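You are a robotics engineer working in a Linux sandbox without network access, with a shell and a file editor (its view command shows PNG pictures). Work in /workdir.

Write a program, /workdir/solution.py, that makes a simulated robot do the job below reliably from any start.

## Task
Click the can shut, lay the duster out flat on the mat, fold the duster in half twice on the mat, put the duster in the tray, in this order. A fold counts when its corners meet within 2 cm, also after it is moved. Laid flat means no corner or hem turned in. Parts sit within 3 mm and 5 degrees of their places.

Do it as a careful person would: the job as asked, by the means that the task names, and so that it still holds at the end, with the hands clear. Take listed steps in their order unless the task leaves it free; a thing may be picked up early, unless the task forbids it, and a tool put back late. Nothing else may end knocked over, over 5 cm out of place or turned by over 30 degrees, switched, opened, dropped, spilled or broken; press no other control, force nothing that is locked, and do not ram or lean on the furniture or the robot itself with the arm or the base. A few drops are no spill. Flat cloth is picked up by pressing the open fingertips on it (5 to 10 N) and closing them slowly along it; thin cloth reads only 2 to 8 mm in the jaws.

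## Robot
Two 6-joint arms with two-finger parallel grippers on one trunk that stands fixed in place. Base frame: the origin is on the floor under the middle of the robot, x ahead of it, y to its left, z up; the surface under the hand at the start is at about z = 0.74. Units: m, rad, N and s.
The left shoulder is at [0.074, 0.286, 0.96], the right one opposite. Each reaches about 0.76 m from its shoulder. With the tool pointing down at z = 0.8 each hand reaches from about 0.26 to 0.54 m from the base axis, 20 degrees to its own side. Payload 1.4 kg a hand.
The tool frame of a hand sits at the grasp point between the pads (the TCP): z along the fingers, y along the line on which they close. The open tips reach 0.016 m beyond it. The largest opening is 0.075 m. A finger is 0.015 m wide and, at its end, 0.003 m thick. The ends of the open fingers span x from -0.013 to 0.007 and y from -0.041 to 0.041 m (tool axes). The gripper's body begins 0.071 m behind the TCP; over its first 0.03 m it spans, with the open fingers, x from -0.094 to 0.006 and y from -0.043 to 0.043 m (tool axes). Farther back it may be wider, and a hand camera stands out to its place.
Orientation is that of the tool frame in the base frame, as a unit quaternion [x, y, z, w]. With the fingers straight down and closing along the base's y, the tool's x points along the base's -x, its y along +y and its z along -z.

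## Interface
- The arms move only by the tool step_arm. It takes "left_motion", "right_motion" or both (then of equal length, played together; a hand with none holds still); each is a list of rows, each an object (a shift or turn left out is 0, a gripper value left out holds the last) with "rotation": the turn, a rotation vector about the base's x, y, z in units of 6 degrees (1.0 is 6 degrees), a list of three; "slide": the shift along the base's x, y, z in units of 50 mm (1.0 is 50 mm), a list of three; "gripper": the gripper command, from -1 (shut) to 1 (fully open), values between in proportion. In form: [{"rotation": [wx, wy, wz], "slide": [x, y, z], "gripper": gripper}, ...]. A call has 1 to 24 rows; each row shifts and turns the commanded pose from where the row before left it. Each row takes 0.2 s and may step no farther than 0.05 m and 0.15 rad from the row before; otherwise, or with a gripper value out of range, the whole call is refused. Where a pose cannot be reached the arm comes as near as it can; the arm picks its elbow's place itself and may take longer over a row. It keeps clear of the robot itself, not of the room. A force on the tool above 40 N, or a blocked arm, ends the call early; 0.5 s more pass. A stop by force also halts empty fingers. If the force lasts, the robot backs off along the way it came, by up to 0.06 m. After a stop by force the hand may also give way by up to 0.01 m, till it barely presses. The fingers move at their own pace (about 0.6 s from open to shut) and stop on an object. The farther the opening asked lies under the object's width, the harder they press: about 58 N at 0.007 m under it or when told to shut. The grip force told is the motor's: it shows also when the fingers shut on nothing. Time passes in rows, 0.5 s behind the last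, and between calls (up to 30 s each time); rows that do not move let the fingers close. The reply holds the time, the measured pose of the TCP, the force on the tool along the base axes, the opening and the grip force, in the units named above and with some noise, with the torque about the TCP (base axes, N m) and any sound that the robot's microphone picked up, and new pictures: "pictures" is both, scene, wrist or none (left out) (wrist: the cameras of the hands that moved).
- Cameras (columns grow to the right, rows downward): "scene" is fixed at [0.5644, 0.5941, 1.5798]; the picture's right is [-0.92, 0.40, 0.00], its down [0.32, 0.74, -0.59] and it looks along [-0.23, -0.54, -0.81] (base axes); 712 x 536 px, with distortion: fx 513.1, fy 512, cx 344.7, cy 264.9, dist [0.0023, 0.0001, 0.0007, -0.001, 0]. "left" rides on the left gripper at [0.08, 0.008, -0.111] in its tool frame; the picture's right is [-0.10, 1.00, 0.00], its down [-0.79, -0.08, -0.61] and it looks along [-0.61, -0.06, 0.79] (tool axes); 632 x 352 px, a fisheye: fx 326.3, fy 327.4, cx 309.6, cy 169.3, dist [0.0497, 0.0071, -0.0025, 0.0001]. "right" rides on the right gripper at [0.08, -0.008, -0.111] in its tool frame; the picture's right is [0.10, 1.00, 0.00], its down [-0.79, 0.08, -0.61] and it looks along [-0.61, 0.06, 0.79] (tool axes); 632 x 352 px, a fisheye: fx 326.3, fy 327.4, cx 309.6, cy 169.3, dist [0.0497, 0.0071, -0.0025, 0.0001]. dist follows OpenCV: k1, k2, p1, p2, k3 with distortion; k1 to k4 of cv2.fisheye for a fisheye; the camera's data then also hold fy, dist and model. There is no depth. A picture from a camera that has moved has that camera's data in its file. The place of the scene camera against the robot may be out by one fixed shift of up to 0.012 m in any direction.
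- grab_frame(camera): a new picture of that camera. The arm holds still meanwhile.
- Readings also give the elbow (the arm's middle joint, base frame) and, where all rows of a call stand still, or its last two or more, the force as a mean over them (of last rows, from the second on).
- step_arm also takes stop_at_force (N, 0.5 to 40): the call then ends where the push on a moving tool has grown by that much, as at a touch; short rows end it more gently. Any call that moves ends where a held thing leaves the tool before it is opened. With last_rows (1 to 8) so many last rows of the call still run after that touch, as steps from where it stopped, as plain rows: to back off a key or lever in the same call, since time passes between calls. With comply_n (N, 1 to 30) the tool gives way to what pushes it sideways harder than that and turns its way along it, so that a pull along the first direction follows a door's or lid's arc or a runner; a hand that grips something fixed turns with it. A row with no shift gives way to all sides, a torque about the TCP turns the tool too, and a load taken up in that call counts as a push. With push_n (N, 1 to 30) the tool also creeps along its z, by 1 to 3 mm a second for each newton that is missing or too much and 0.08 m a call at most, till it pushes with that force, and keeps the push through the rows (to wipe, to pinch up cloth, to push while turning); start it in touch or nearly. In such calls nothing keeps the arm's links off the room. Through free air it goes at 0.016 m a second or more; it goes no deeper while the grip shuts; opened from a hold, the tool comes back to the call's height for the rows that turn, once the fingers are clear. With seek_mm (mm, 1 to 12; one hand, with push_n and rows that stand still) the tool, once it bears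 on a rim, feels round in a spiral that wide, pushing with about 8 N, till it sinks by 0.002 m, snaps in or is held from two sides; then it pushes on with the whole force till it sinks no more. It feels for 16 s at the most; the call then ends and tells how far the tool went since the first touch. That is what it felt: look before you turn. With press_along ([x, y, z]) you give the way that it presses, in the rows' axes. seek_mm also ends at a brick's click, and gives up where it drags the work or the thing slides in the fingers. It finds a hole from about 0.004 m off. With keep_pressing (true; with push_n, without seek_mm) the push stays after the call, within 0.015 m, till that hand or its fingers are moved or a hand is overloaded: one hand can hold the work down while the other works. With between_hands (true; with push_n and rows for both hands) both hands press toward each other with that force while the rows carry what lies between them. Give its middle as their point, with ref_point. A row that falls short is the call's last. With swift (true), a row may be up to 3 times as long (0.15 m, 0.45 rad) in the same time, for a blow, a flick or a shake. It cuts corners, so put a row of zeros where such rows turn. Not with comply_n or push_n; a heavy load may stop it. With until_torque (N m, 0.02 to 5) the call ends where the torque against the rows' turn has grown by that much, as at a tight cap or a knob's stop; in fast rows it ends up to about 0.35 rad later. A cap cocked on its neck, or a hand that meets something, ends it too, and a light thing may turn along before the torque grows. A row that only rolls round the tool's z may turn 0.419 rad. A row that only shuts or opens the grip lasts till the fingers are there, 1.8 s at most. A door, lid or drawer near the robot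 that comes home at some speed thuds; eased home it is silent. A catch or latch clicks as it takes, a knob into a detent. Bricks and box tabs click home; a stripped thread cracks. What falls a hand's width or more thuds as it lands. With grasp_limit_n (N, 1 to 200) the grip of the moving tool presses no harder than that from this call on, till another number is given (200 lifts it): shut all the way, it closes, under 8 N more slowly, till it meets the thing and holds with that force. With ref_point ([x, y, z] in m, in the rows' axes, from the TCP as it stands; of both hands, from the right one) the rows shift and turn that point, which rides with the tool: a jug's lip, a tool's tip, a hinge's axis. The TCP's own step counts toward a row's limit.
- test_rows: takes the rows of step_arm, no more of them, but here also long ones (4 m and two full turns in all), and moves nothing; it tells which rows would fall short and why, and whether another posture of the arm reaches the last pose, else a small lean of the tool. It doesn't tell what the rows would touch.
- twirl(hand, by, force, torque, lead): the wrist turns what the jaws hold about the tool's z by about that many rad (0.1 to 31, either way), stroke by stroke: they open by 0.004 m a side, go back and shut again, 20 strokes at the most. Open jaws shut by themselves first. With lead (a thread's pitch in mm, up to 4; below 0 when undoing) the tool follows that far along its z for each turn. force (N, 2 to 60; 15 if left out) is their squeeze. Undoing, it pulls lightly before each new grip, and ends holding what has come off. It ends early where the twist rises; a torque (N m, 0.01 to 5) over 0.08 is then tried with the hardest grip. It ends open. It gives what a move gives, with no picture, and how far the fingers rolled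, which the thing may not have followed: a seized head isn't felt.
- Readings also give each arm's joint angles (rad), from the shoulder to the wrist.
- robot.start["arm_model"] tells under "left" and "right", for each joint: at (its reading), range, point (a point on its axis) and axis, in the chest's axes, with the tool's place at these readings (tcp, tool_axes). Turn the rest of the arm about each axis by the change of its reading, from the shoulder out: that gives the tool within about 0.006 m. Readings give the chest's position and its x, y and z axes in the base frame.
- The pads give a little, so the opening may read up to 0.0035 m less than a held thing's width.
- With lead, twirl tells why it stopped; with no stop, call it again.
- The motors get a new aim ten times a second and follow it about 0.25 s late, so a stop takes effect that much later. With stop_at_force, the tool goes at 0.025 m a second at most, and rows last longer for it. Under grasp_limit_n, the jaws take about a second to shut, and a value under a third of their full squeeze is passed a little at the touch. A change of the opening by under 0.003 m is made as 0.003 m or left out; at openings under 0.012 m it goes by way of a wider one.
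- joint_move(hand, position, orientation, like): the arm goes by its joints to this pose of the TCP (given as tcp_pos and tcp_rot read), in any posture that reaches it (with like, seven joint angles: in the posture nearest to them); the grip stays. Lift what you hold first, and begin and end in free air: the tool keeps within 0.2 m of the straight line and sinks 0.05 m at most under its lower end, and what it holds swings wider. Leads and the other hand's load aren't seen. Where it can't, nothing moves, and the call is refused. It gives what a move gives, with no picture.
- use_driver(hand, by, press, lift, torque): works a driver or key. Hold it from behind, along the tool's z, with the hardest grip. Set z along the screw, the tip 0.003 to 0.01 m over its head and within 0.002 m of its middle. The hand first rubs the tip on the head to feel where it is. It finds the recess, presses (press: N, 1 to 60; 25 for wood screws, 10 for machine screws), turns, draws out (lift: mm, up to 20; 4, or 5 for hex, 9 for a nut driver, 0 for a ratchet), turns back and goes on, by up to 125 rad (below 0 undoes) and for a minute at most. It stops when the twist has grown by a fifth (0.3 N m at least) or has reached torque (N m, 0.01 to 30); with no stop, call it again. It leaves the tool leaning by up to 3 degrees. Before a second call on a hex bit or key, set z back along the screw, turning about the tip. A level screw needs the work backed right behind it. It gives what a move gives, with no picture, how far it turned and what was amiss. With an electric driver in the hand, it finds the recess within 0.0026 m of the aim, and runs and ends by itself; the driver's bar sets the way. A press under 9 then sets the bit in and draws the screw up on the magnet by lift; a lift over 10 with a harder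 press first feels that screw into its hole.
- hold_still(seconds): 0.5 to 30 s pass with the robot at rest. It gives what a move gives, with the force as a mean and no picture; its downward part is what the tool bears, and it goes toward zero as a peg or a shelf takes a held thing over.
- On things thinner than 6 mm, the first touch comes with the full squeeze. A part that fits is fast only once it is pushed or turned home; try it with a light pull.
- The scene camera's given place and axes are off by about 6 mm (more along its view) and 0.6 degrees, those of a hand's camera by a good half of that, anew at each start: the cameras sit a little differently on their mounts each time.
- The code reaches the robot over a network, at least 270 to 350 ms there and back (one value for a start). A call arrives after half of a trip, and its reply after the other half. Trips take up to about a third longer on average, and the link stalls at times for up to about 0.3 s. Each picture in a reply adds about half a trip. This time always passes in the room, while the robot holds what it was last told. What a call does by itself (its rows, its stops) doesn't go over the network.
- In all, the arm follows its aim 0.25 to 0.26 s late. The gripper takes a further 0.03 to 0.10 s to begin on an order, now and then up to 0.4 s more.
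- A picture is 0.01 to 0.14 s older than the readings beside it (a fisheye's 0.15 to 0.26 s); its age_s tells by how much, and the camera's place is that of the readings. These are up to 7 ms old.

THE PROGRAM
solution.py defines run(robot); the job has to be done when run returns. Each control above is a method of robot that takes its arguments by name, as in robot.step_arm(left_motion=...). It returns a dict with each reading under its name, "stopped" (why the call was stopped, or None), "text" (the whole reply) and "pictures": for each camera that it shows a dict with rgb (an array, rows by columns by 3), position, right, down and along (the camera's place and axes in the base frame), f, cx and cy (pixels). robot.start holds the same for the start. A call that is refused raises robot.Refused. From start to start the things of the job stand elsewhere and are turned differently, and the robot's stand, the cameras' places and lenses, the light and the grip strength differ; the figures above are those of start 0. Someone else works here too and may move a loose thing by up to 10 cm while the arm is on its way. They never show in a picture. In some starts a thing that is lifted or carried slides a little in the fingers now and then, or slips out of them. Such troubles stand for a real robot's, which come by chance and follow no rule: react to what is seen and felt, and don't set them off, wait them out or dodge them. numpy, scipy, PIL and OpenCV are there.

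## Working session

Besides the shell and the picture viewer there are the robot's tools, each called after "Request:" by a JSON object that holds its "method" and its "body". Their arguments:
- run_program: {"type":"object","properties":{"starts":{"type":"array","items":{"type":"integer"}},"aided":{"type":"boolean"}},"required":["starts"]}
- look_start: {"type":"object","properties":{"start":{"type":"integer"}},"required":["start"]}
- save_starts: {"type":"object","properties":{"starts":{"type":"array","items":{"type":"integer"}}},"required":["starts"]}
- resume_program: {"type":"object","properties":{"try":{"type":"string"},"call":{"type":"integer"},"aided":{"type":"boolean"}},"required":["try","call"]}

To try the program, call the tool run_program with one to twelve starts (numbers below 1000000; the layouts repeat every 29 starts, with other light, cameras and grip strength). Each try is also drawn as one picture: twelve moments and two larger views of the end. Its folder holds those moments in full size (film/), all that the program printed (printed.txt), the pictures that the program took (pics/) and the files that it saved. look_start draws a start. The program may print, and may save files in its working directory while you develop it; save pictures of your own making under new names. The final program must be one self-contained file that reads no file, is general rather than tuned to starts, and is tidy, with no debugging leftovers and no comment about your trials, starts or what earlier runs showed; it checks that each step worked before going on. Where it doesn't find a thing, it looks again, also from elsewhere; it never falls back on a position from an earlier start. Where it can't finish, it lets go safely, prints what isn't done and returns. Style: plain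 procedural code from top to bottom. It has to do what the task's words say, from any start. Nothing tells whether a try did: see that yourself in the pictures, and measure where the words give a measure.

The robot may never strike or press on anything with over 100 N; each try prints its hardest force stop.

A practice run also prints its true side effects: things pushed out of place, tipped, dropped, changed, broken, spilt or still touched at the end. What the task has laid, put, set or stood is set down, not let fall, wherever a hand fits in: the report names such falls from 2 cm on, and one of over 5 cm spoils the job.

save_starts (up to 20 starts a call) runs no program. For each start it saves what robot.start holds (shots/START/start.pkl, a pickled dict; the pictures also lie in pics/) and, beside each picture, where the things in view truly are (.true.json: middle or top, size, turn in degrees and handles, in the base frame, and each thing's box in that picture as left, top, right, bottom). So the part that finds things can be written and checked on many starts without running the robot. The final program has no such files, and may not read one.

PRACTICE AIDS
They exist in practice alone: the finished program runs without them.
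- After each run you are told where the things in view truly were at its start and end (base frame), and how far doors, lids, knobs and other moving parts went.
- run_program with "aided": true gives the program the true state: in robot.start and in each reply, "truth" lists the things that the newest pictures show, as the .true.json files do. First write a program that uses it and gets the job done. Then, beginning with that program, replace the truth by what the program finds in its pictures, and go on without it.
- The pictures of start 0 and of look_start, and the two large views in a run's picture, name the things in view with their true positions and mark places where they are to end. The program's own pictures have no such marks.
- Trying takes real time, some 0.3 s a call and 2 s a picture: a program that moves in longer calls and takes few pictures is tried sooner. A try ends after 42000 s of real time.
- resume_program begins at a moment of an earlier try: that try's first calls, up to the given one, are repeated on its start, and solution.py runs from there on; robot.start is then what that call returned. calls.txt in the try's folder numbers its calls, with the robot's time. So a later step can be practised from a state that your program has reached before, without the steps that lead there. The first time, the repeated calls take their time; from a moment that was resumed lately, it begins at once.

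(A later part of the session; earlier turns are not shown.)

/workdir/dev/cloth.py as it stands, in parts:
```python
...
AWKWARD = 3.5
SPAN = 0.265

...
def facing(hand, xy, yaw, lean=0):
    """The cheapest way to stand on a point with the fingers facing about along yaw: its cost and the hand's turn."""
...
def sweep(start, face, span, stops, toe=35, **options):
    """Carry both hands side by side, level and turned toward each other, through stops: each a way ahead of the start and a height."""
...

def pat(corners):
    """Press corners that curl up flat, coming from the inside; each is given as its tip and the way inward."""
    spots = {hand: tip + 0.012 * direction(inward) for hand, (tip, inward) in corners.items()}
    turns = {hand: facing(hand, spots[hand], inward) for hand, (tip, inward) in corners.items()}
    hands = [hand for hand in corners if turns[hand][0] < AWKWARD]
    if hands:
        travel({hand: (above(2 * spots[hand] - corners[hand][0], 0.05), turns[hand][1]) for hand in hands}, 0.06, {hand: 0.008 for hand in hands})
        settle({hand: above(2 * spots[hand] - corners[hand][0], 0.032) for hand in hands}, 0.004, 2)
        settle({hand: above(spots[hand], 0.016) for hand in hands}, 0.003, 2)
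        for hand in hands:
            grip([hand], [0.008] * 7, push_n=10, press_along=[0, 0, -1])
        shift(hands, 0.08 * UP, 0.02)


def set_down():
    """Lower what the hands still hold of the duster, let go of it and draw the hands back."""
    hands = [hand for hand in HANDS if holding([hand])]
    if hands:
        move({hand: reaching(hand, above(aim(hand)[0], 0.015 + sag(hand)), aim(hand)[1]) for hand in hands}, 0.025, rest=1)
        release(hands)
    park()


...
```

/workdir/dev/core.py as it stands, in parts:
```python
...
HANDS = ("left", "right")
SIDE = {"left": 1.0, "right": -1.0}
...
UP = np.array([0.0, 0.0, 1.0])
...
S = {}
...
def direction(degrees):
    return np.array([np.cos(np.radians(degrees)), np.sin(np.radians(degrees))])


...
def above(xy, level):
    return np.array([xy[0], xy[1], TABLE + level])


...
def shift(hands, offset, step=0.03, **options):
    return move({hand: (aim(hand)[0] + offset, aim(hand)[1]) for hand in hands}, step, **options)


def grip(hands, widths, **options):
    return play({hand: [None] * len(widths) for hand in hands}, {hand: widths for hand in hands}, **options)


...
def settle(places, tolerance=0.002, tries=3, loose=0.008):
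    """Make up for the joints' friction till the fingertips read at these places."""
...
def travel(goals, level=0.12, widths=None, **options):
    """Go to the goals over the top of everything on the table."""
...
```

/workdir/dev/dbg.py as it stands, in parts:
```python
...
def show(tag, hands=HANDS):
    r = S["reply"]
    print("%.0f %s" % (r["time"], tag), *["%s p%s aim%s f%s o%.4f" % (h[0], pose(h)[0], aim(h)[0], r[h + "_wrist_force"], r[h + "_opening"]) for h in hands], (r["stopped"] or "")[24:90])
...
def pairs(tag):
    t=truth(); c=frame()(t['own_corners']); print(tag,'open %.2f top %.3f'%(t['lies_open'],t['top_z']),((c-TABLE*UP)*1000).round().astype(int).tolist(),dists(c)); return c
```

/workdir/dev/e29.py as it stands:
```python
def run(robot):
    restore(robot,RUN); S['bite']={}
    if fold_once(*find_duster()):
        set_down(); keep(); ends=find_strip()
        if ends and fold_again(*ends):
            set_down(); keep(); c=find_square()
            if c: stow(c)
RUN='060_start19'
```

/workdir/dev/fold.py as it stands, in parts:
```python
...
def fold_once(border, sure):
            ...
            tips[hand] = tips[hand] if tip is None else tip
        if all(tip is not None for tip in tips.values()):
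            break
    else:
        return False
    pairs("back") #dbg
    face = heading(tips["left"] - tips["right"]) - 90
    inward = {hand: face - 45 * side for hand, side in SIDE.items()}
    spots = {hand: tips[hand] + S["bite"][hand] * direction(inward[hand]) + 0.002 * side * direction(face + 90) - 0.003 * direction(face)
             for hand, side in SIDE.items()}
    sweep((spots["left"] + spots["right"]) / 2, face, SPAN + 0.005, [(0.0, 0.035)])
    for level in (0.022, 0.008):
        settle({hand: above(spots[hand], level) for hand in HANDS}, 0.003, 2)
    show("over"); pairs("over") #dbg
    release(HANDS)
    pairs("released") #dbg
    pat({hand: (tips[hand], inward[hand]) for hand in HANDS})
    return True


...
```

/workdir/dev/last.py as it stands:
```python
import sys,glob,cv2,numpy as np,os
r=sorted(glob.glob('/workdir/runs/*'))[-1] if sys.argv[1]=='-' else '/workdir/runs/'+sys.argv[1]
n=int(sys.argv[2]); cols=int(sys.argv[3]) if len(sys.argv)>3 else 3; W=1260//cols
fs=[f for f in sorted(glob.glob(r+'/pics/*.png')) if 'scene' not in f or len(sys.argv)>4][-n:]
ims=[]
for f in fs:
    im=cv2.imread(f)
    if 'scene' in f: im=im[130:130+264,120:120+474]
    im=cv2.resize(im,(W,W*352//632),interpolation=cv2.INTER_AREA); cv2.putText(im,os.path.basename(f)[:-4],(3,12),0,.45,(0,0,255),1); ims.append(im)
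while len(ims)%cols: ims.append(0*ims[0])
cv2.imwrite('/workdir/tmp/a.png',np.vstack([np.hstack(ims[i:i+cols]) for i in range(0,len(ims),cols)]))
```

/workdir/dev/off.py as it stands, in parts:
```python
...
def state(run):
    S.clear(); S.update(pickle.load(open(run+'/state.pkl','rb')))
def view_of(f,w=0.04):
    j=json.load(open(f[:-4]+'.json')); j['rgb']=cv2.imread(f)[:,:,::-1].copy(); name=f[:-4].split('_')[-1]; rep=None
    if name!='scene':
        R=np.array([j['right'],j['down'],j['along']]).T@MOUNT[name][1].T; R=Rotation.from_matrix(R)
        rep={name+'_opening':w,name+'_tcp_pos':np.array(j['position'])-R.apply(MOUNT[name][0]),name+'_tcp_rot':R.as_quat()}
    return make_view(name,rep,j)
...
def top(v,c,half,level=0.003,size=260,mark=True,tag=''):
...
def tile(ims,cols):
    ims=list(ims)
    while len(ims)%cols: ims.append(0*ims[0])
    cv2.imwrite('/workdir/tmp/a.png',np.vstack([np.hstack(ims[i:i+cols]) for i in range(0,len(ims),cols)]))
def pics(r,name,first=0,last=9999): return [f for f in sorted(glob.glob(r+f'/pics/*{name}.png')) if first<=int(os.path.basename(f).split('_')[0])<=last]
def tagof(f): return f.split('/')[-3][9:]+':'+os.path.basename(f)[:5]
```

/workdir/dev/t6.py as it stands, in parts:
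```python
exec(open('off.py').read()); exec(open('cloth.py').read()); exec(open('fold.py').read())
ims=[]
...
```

```bash
cd /workdir/dev; r=$(ls -d ../runs/* | tail -1); head -12 $r/printed.txt | cut -c1-220; python3 last.py - 12 4
```

```text
 pinch right yaw 44 lean -0 z -0.3 o 1.6
 pinch left yaw -43 lean -0 z -2.6 o 1.9
hang open 0.17 top 1.088 [[275, 150, 326], [276, -126, 318], [310, -119, 67], [359, 159, 95]] [28, 25, 28, 25, 38, 37]
 lower left [(array([0.344, 0.167]), 91, 2)]
 lower right [(array([ 0.327, -0.125]), 91, 2)]
back open 0.54 top 0.800 [[382, 151, 52], [382, -125, 40], [325, -127, 5], [342, 167, 1]] [28, 7, 29, 7, 29, 30]
428 over l p[0.345 0.164 0.748] aim[0.334 0.176 0.742] f[-1.0, -1.2, 1.5] o0.0019 r p[ 0.328 -0.12   0.748] aim[ 0.318 -0.134  0.743] f[0.2, 2.6, 1.1] o0.0016 
over open 0.46 top 0.773 [[342, 163, 18], [327, -118, 10], [325, -127, 5], [342, 167, 1]] [28, 1, 29, 2, 29, 29]
released open 0.46 top 0.769 [[337, 162, 4], [320, -119, 1], [324, -127, 3], [342, 169, 1]] [28, 1, 30, 1, 29, 29]
strip? 0.438 [0.291 0.146 0.299 0.13 ] [(80, 7), (84, 4), (88, 3), (90, 3)]
 truly open 0.47 top 0.762 [[337, 165, 7], [308, -114, 1], [324, -127, 1], [341, 169, 1]] [28, 2, 30, 1, 29, 29]
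```

View /workdir/tmp/a.png

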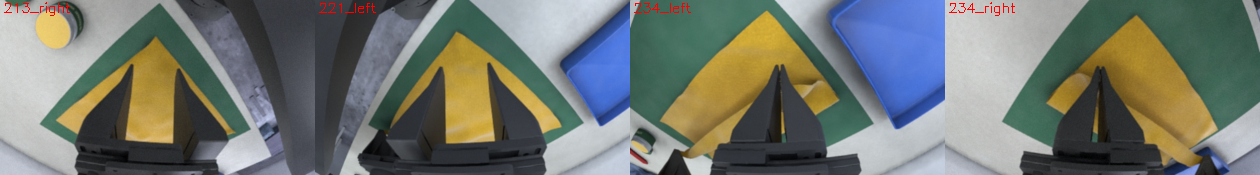

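```bash
cd /workdir/dev; r=$(ls -d ../runs/* | tail -1); tail -22 $r/log.txt | cut -c1-150; python3 - <<'P'
exec(open('off.py').read())
state('/workdir/runs/060_start19'); r='/workdir/runs/063_start19'
tile([top(view_of(f),S['mat'][:2],0.2,size=315,mark=False,tag=tagof(f)) for f in pics(r,'scene')[-8:]],4)
P
```

```text
412 sweep<fold_once l [283 145 318] d[-8  1  0] y-36 p23 r-0.1 f[ 1 -1  2] o1.9 r [ 279 -123  317] d[-4  3  2] y36 p22 r1.2 f[2 2 2] o1.6  
418 sweep<fold_once l [448 149  64] d[-3 -4 11] y-36 p-1 r-0.7 f[ 6 -1 -1] o1.9 r [ 449 -123   68] d[-4  4  9] y36 p-1 r-0.0 f[2 1 0] o1.6  
420 sweep<fold_once l [385 149  43] d[ 0 -3  9] y-36 p-1 r-0.8 f[ 4 -2 -1] o1.9 r [ 384 -124   39] d[ 1  5 10] y36 p-2 r0.2 f[ 4  2 -1] o1.6  
423 sweep<fold_once l [344 157  37] d[-1 -1  7] y-38 p-1 r-0.9 f[ 3 -1  0] o1.9 r [ 328 -117   38] d[-1  4  7] y33 p-1 r0.2 f[ 3  2 -1] o1.6  
424 settle<fold_once l [345 161  27] d[-2  4  1] y-39 p0 r-0.7 f[ 2 -2  0] o1.9 r [ 329 -118   28] d[-3 -2  1] y33 p0 r0.2 f[2 2 0] o1.6  
425 settle<fold_once l [347 163  23] d[-5  7  1] y-39 p1 r-0.6 f[ 0 -3  0] o1.9 r [ 328 -120   21] d[-4 -6  2] y33 p1 r0.6 f[2 4 0] o1.6  
426 settle<fold_once l [349 163  15] d[-10  10  -6] y-39 p3 r-0.6 f[-1 -2  2] o1.9 r [ 331 -119   15] d[ -9 -10  -5] y33 p2 r1.0 f[0 2 1] o1.6  
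428 settle<fold_once l [345 164   8] d[-11  13  -6] y-39 p3 r-1.0 f[-1 -1  2] o1.9 r [ 328 -120    8] d[-10 -14  -5] y33 p3 r1.3 f[0 3 1] o1.6  
430 release<fold_once l [344 170   7] d[-10   6  -5] y-39 p3 r-0.5 f[-1  0  1] o15.9 r [ 326 -129    8] d[-8 -5 -5] y32 p2 r0.5 f[0 0 1] o15.7  
432 release<fold_once l [331 177  52] d[ 3 -1 10] y-39 p-1 r-1.2 f[ 0  0 -1] o15.9 r [ 315 -137   52] d[ 3  2 11] y32 p-1 r0.5 f[ 0  1 -2] o15.7  
435 travel<pat l [360 151  52] d[ 0 -2 -2] y-48 p1 r-0.7 f[-3  2  1] o7.8 r [ 347 -112   51] d[-2  4 -1] y41 p1 r0.2 f[-2 -2  0] o7.3  
436 settle<pat l [363 149  35] d[-3 -2 -4] y-48 p1 r-0.7 f[0 0 0] o7.8 r [ 347 -108   36] d[-3  3 -5] y42 p0 r0.2 f[-1 -2  1] o7.3  
437 settle<pat l [363 148  32] d[-6 -1 -5] y-48 p1 r-0.6 f[1 0 1] o7.8 r [ 349 -106   35] d[-8  1 -8] y42 p1 r0.2 f[ 0 -1  1] o7.3  
438 settle<pat l [349 157  15] d[-3  0 -3] y-48 p1 r-0.8 f[-1  0  1] o7.8 r [ 333 -117   13] d[-4  1 -4] y42 p0 r0.2 f[ 0 -1  0] o7.3  
440 settle<pat l [350 158  14] d[-1  1 -2] y-48 p1 r-0.7 f[-2  1  0] o7.8 r [ 333 -117   13] d[-2  2 -1] y42 p1 r0.1 f[-2 -2  0] o7.3  
442 pat<fold_once l [353 157  -1] d[ -3   2 -12] y-48 p1 r-0.6 f[-2  0  9] o7.8  
444 pat<fold_once r [ 333 -118    1] d[ -1   2 -12] y42 p-0 r0.2 f[-3 -1  9] o7.3  
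446 pat<fold_once l [350 159  54] d[ 0  0 12] y-48 p0 r-0.9 f[ 0  0 -1] o7.8 r [ 332 -119   54] d[ 0  3 14] y42 p-0 r0.2 f[ 0  0 -2] o7.3  
447 set_down<run l [354 156  30] d[-4  2 -2] y-48 p1 r-0.6 f[ 0 -1  1] o7.8 r [ 335 -116   30] d[-4  0 -1] y42 p1 r0.1 f[0 0 2] o7.3  
449 release<set_down l [355 156  30] d[-5  3 -2] y-48 p1 r-0.6 f[0 0 2] o15.9 r [ 336 -116   30] d[-4  0 -1] y42 p1 r-0.0 f[0 0 0] o16.2  
451 release<set_down l [348 160  73] d[ 2 -2 15] y-48 p-1 r-1.2 f[ 1  0 -2] o15.9 r [ 329 -121   74] d[ 2  5 15] y42 p-1 r0.3 f[ 1  1 -1] o16.2  
454 travel<park l [222 409 220] d[-2  1 10] y20 p-1 r-0.8 f[ 0 -2 -2] o75.1 r [ 221 -411  222] d[-1  1  8] y-20 p-0 r-0.0 f[-1  1 -1] o75.1  
```

View /workdir/tmp/a.png

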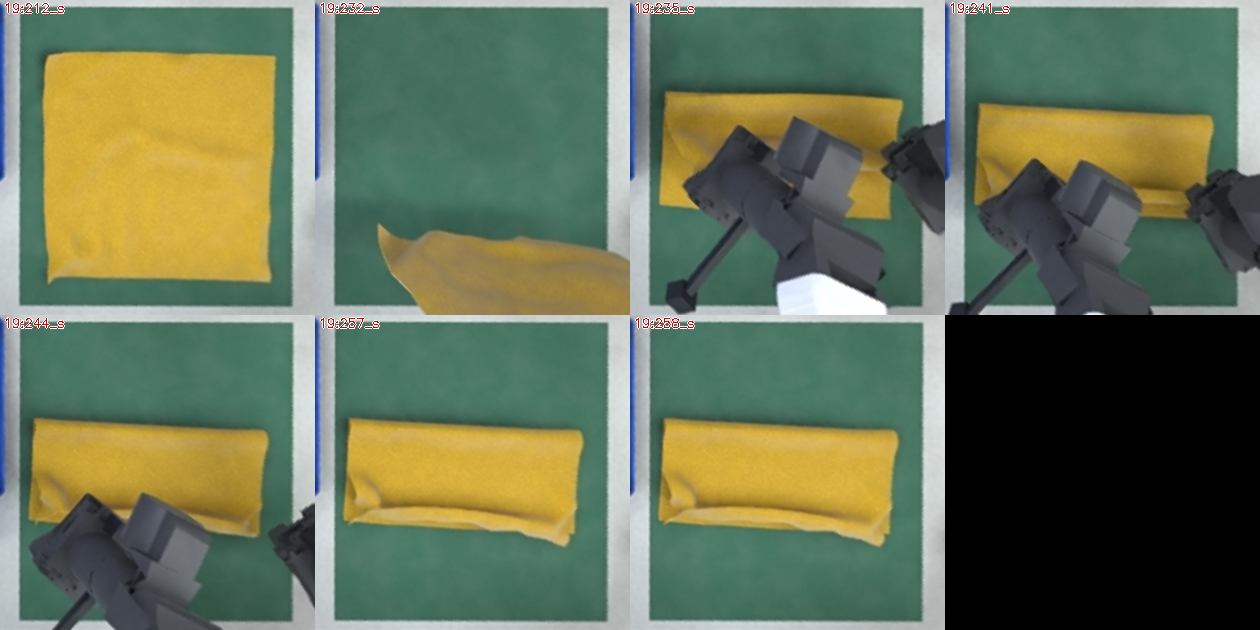

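```bash
cd /workdir/dev; python3 - <<'P'
s=open('cloth.py').read()
a=s.index('def pat('); b=s.index('def set_down')
s=s[:a]+'''def pat(corners):
    """Press corners that curl up flat; each is given as its tip and the way inward."""
    spots = {hand: tip + 0.012 * direction(inward) for hand, (tip, inward) in corners.items()}
    turns = {hand: facing(hand, spots[hand], inward) for hand, (tip, inward) in corners.items()}
    hands = [hand for hand in corners if turns[hand][0] < AWKWARD]
    if hands:
        travel({hand: (above(spots[hand], 0.055), turns[hand][1]) for hand in hands}, 0.06, {hand: 0 for hand in hands})
        if settle({hand: above(spots[hand], 0.035) for hand in hands}, 0.004):
            for hand in hands:
                grip([hand], [0] * 12, push_n=10, press_along=[0, 0, -1])
        shift(hands, 0.08 * UP, 0.02)


'''+s[b:]
s=s.replace('SPAN = 0.265','SPAN = 0.25')
open('cloth.py','w').write(s)
s=open('fold.py').read()
a=s.index('    spots = {hand: tips[hand] + S["bite"]'); b=s.index('    show("over")')
s=s[:a]+'''    spots = {hand: tips[hand] + (S["bite"][hand] + 0.002) * direction(inward[hand]) for hand in HANDS}
    middle = (spots["left"] + spots["right"]) / 2
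    sweep(middle, face, SPAN, [(0.012, 0.03)])
    settle({hand: above(middle + side * SPAN / 2 * direction(face + 90), 0.012) for hand, side in SIDE.items()}, 0.003, 2)
    pairs("down") #dbg
    settle({hand: above(spots[hand], 0.008) for hand in HANDS}, 0.003, 2)
'''+s[b:]
open('fold.py','w').write(s)
P
./mk.sh core.py things.py can.py tray.py see.py cloth.py fold.py dbg.py e29.py
cat > ov.py <<'P'
exec(open('off.py').read())
r=sorted(glob.glob('/workdir/runs/*'))[-1] if sys.argv[1]=='-' else '/workdir/runs/'+sys.argv[1]
state(r if os.path.exists(r+'/state.pkl') else '/workdir/runs/060_start19'); n=int(sys.argv[2]); cols=int(sys.argv[3]); dy=float(sys.argv[4]) if len(sys.argv)>4 else 0
tile([top(view_of(f),S['mat'][:2]+[0,dy],0.2+dy,size=1260//cols,mark=False,tag=tagof(f)) for f in pics(r,'scene')[-n:]],cols)
P
```

```text
dups ['play']
```

Request:
{"method": "resume_program", "body": {"try": "060_start19", "call": 172, "aided": true}}

```text
start 19: the program ran to its end; ended at 547 s after 91 calls; force stops 0; side effects: buffing cloth is still touched; picture: runs/064_start19/film.png
truly, at the start (base frame, m): wax can middle [0.321, -0.241, 0.759], turned -106.0 degrees; wax can lid middle [0.329, -0.331, 0.746], turned -148.0 degrees; duster middle [0.474, -0.296, 0.761], its own corners [[0.412, -0.23, 0.741], [0.376, -0.315, 0.75], [0.533, -0.272, 0.742], [0.533, -0.213, 0.755]], 24% lying open; mat top [0.41, 0.005, 0.74], turned -90.0 degrees; tray top [0.494, 0.267, 0.744], turned -84.0 degrees; crayon middle [0.321, -0.461, 0.748], turned -20.0 degrees; tray middle [0.494, 0.267, 0.755], turned -84.0 degrees
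truly, at the end (base frame, m): wax can middle [0.321, -0.241, 0.759], turned -106.0 degrees; wax can lid middle [0.328, -0.33, 0.746], turned -147.0 degrees; duster middle [0.41, 0.072, 0.851], its own corners [[0.367, 0.127, 0.892], [0.399, 0.149, 0.909], [0.386, 0.136, 0.908], [0.396, 0.09, 0.851]], 9% lying open; mat top [0.41, 0.005, 0.74], turned -90.0 degrees; tray top [0.5, 0.321, 0.744], turned -90.0 degrees; crayon middle [0.321, -0.461, 0.748], turned -20.0 degrees; tray middle [0.5, 0.321, 0.755], turned -90.0 degrees; blue shorts middle [0.425, -0.725, 0.766], its own corners (two of the hem, then the upper outer ends) [[0.453, -0.648, 0.741], [0.461, -0.825, 0.741], [0.42, -0.714, 0.761], [0.45, -0.705, 0.768]], the middle of its top edge [0.465, -0.654, 0.765], 21% lying open
 pinch right yaw 44 lean -0 z -0.3 o 2.4
 pinch left yaw -43 lean -0 z -2.8 o 1.9
hang open 0.19 top 1.087 [[271, 140, 326], [276, -123, 317], [310, -132, 72], [349, 150, 92]] [26, 25, 29, 25, 37, 36]
 lower left [(array([0.341, 0.147]), 99, 6)]
 lower right [(array([ 0.324, -0.13 ]), 91, 1)]
back open 0.54 top 0.799 [[381, 143, 51], [377, -126, 43], [322, -131, 5], [340, 142, 1]] [27, 7, 27, 6, 28, 27]
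down open 0.50 top 0.775 [[343, 135, 23], [325, -118, 15], [313, -132, 5], [341, 143, 1]] [25, 2, 28, 2, 27, 26]
434 over l p[0.344 0.143 0.748] aim[0.346 0.145 0.751] f[0.1, -0.6, -0.3] o0.0019 r p[ 0.329 -0.125  0.747] aim[ 0.327 -0.123  0.751] f[0.3, 0.7, 0.3] o0.0024 
over open 0.51 top 0.770 [[341, 143, 17], [323, -126, 8], [313, -132, 5], [346, 145, 1]] [27, 1, 28, 2, 28, 27]
released open 0.51 top 0.768 [[339, 142, 13], [323, -129, 3], [313, -132, 3], [347, 145, 1]] [27, 1, 28, 1, 28, 28]
strip? 0.478 [0.281 0.144 0.3   0.14 ] [(90, 1), (84, 5), (95, 5), (115, 3)]
 truly open 0.51 top 0.763 [[339, 139, 6], [318, -131, 3], [312, -133, 2], [348, 147, 1]] [27, 1, 28, 1, 27, 28]
 end [array([0.332, 0.156]), array([0.488, 0.149])]
 end [array([ 0.459, -0.145]), array([ 0.309, -0.131])]
 scoop 0.02289452612445513 -0.0008943836309118769 0.007
lifted open 0.45 top 0.770 [[338, 139, 9], [341, -128, 16], [334, -128, 4], [348, 142, 1]] [27, 1, 27, 1, 27, 27]
 spare 21.8 short 77.5 z 42.5
coming open 0.28 top 0.815 [[338, 144, 11], [372, 37, 73], [360, 34, 62], [348, 143, 1]] [13, 2, 13, 1, 12, 13]
 spare 6.7 short 44.0 z 15.5
coming open 0.26 top 0.789 [[340, 151, 14], [365, 72, 48], [352, 69, 37], [349, 142, 1]] [9, 2, 8, 2, 9, 9]
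 spare 1.7 short 31.8 z 21.8
coming open 0.25 top 0.795 [[339, 151, 14], [370, 83, 54], [357, 79, 43], [349, 142, 1]] [8, 2, 8, 2, 8, 8]
open open 0.27 top 0.764 [[339, 152, 14], [340, 168, 21], [334, 154, 21], [348, 143, 1]] [2, 2, 3, 2, 1, 3]
square? 0.254 [0.156 0.155 0.141 0.151] [(87, 4), (95, 4), (90, 4), (91, 4)]
 truly open 0.27 top 0.762 [[337, 153, 8], [339, 170, 14], [330, 156, 12], [348, 143, 1]] [2, 2, 2, 2, 1, 3]
 hem 0.0005591379306175016
 scoop 0.035899134292649335 0.0013859551325522412 0.0041
stack open 0.19 top 0.821 [[363, 145, 55], [366, 148, 64], [360, 139, 69], [356, 125, 32]] [1, 1, 4, 3, 2, 4]
lifted open 0.09 top 0.923 [[361, 127, 152], [393, 149, 169], [380, 136, 168], [390, 90, 111]] [4, 2, 7, 6, 3, 8]
```

```bash
cd /workdir/dev; r=$(ls -d ../runs/* | tail -1); head -12 $r/printed.txt | cut -c1-220; python3 ov.py - 18 6
```

```text
 pinch right yaw 44 lean -0 z -0.3 o 2.4
 pinch left yaw -43 lean -0 z -2.8 o 1.9
hang open 0.19 top 1.087 [[271, 140, 326], [276, -123, 317], [310, -132, 72], [349, 150, 92]] [26, 25, 29, 25, 37, 36]
 lower left [(array([0.341, 0.147]), 99, 6)]
 lower right [(array([ 0.324, -0.13 ]), 91, 1)]
back open 0.54 top 0.799 [[381, 143, 51], [377, -126, 43], [322, -131, 5], [340, 142, 1]] [27, 7, 27, 6, 28, 27]
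down open 0.50 top 0.775 [[343, 135, 23], [325, -118, 15], [313, -132, 5], [341, 143, 1]] [25, 2, 28, 2, 27, 26]
434 over l p[0.344 0.143 0.748] aim[0.346 0.145 0.751] f[0.1, -0.6, -0.3] o0.0019 r p[ 0.329 -0.125  0.747] aim[ 0.327 -0.123  0.751] f[0.3, 0.7, 0.3] o0.0024 
over open 0.51 top 0.770 [[341, 143, 17], [323, -126, 8], [313, -132, 5], [346, 145, 1]] [27, 1, 28, 2, 28, 27]
released open 0.51 top 0.768 [[339, 142, 13], [323, -129, 3], [313, -132, 3], [347, 145, 1]] [27, 1, 28, 1, 28, 28]
strip? 0.478 [0.281 0.144 0.3   0.14 ] [(90, 1), (84, 5), (95, 5), (115, 3)]
 truly open 0.51 top 0.763 [[339, 139, 6], [318, -131, 3], [312, -133, 2], [348, 147, 1]] [27, 1, 28, 1, 27, 28]
```

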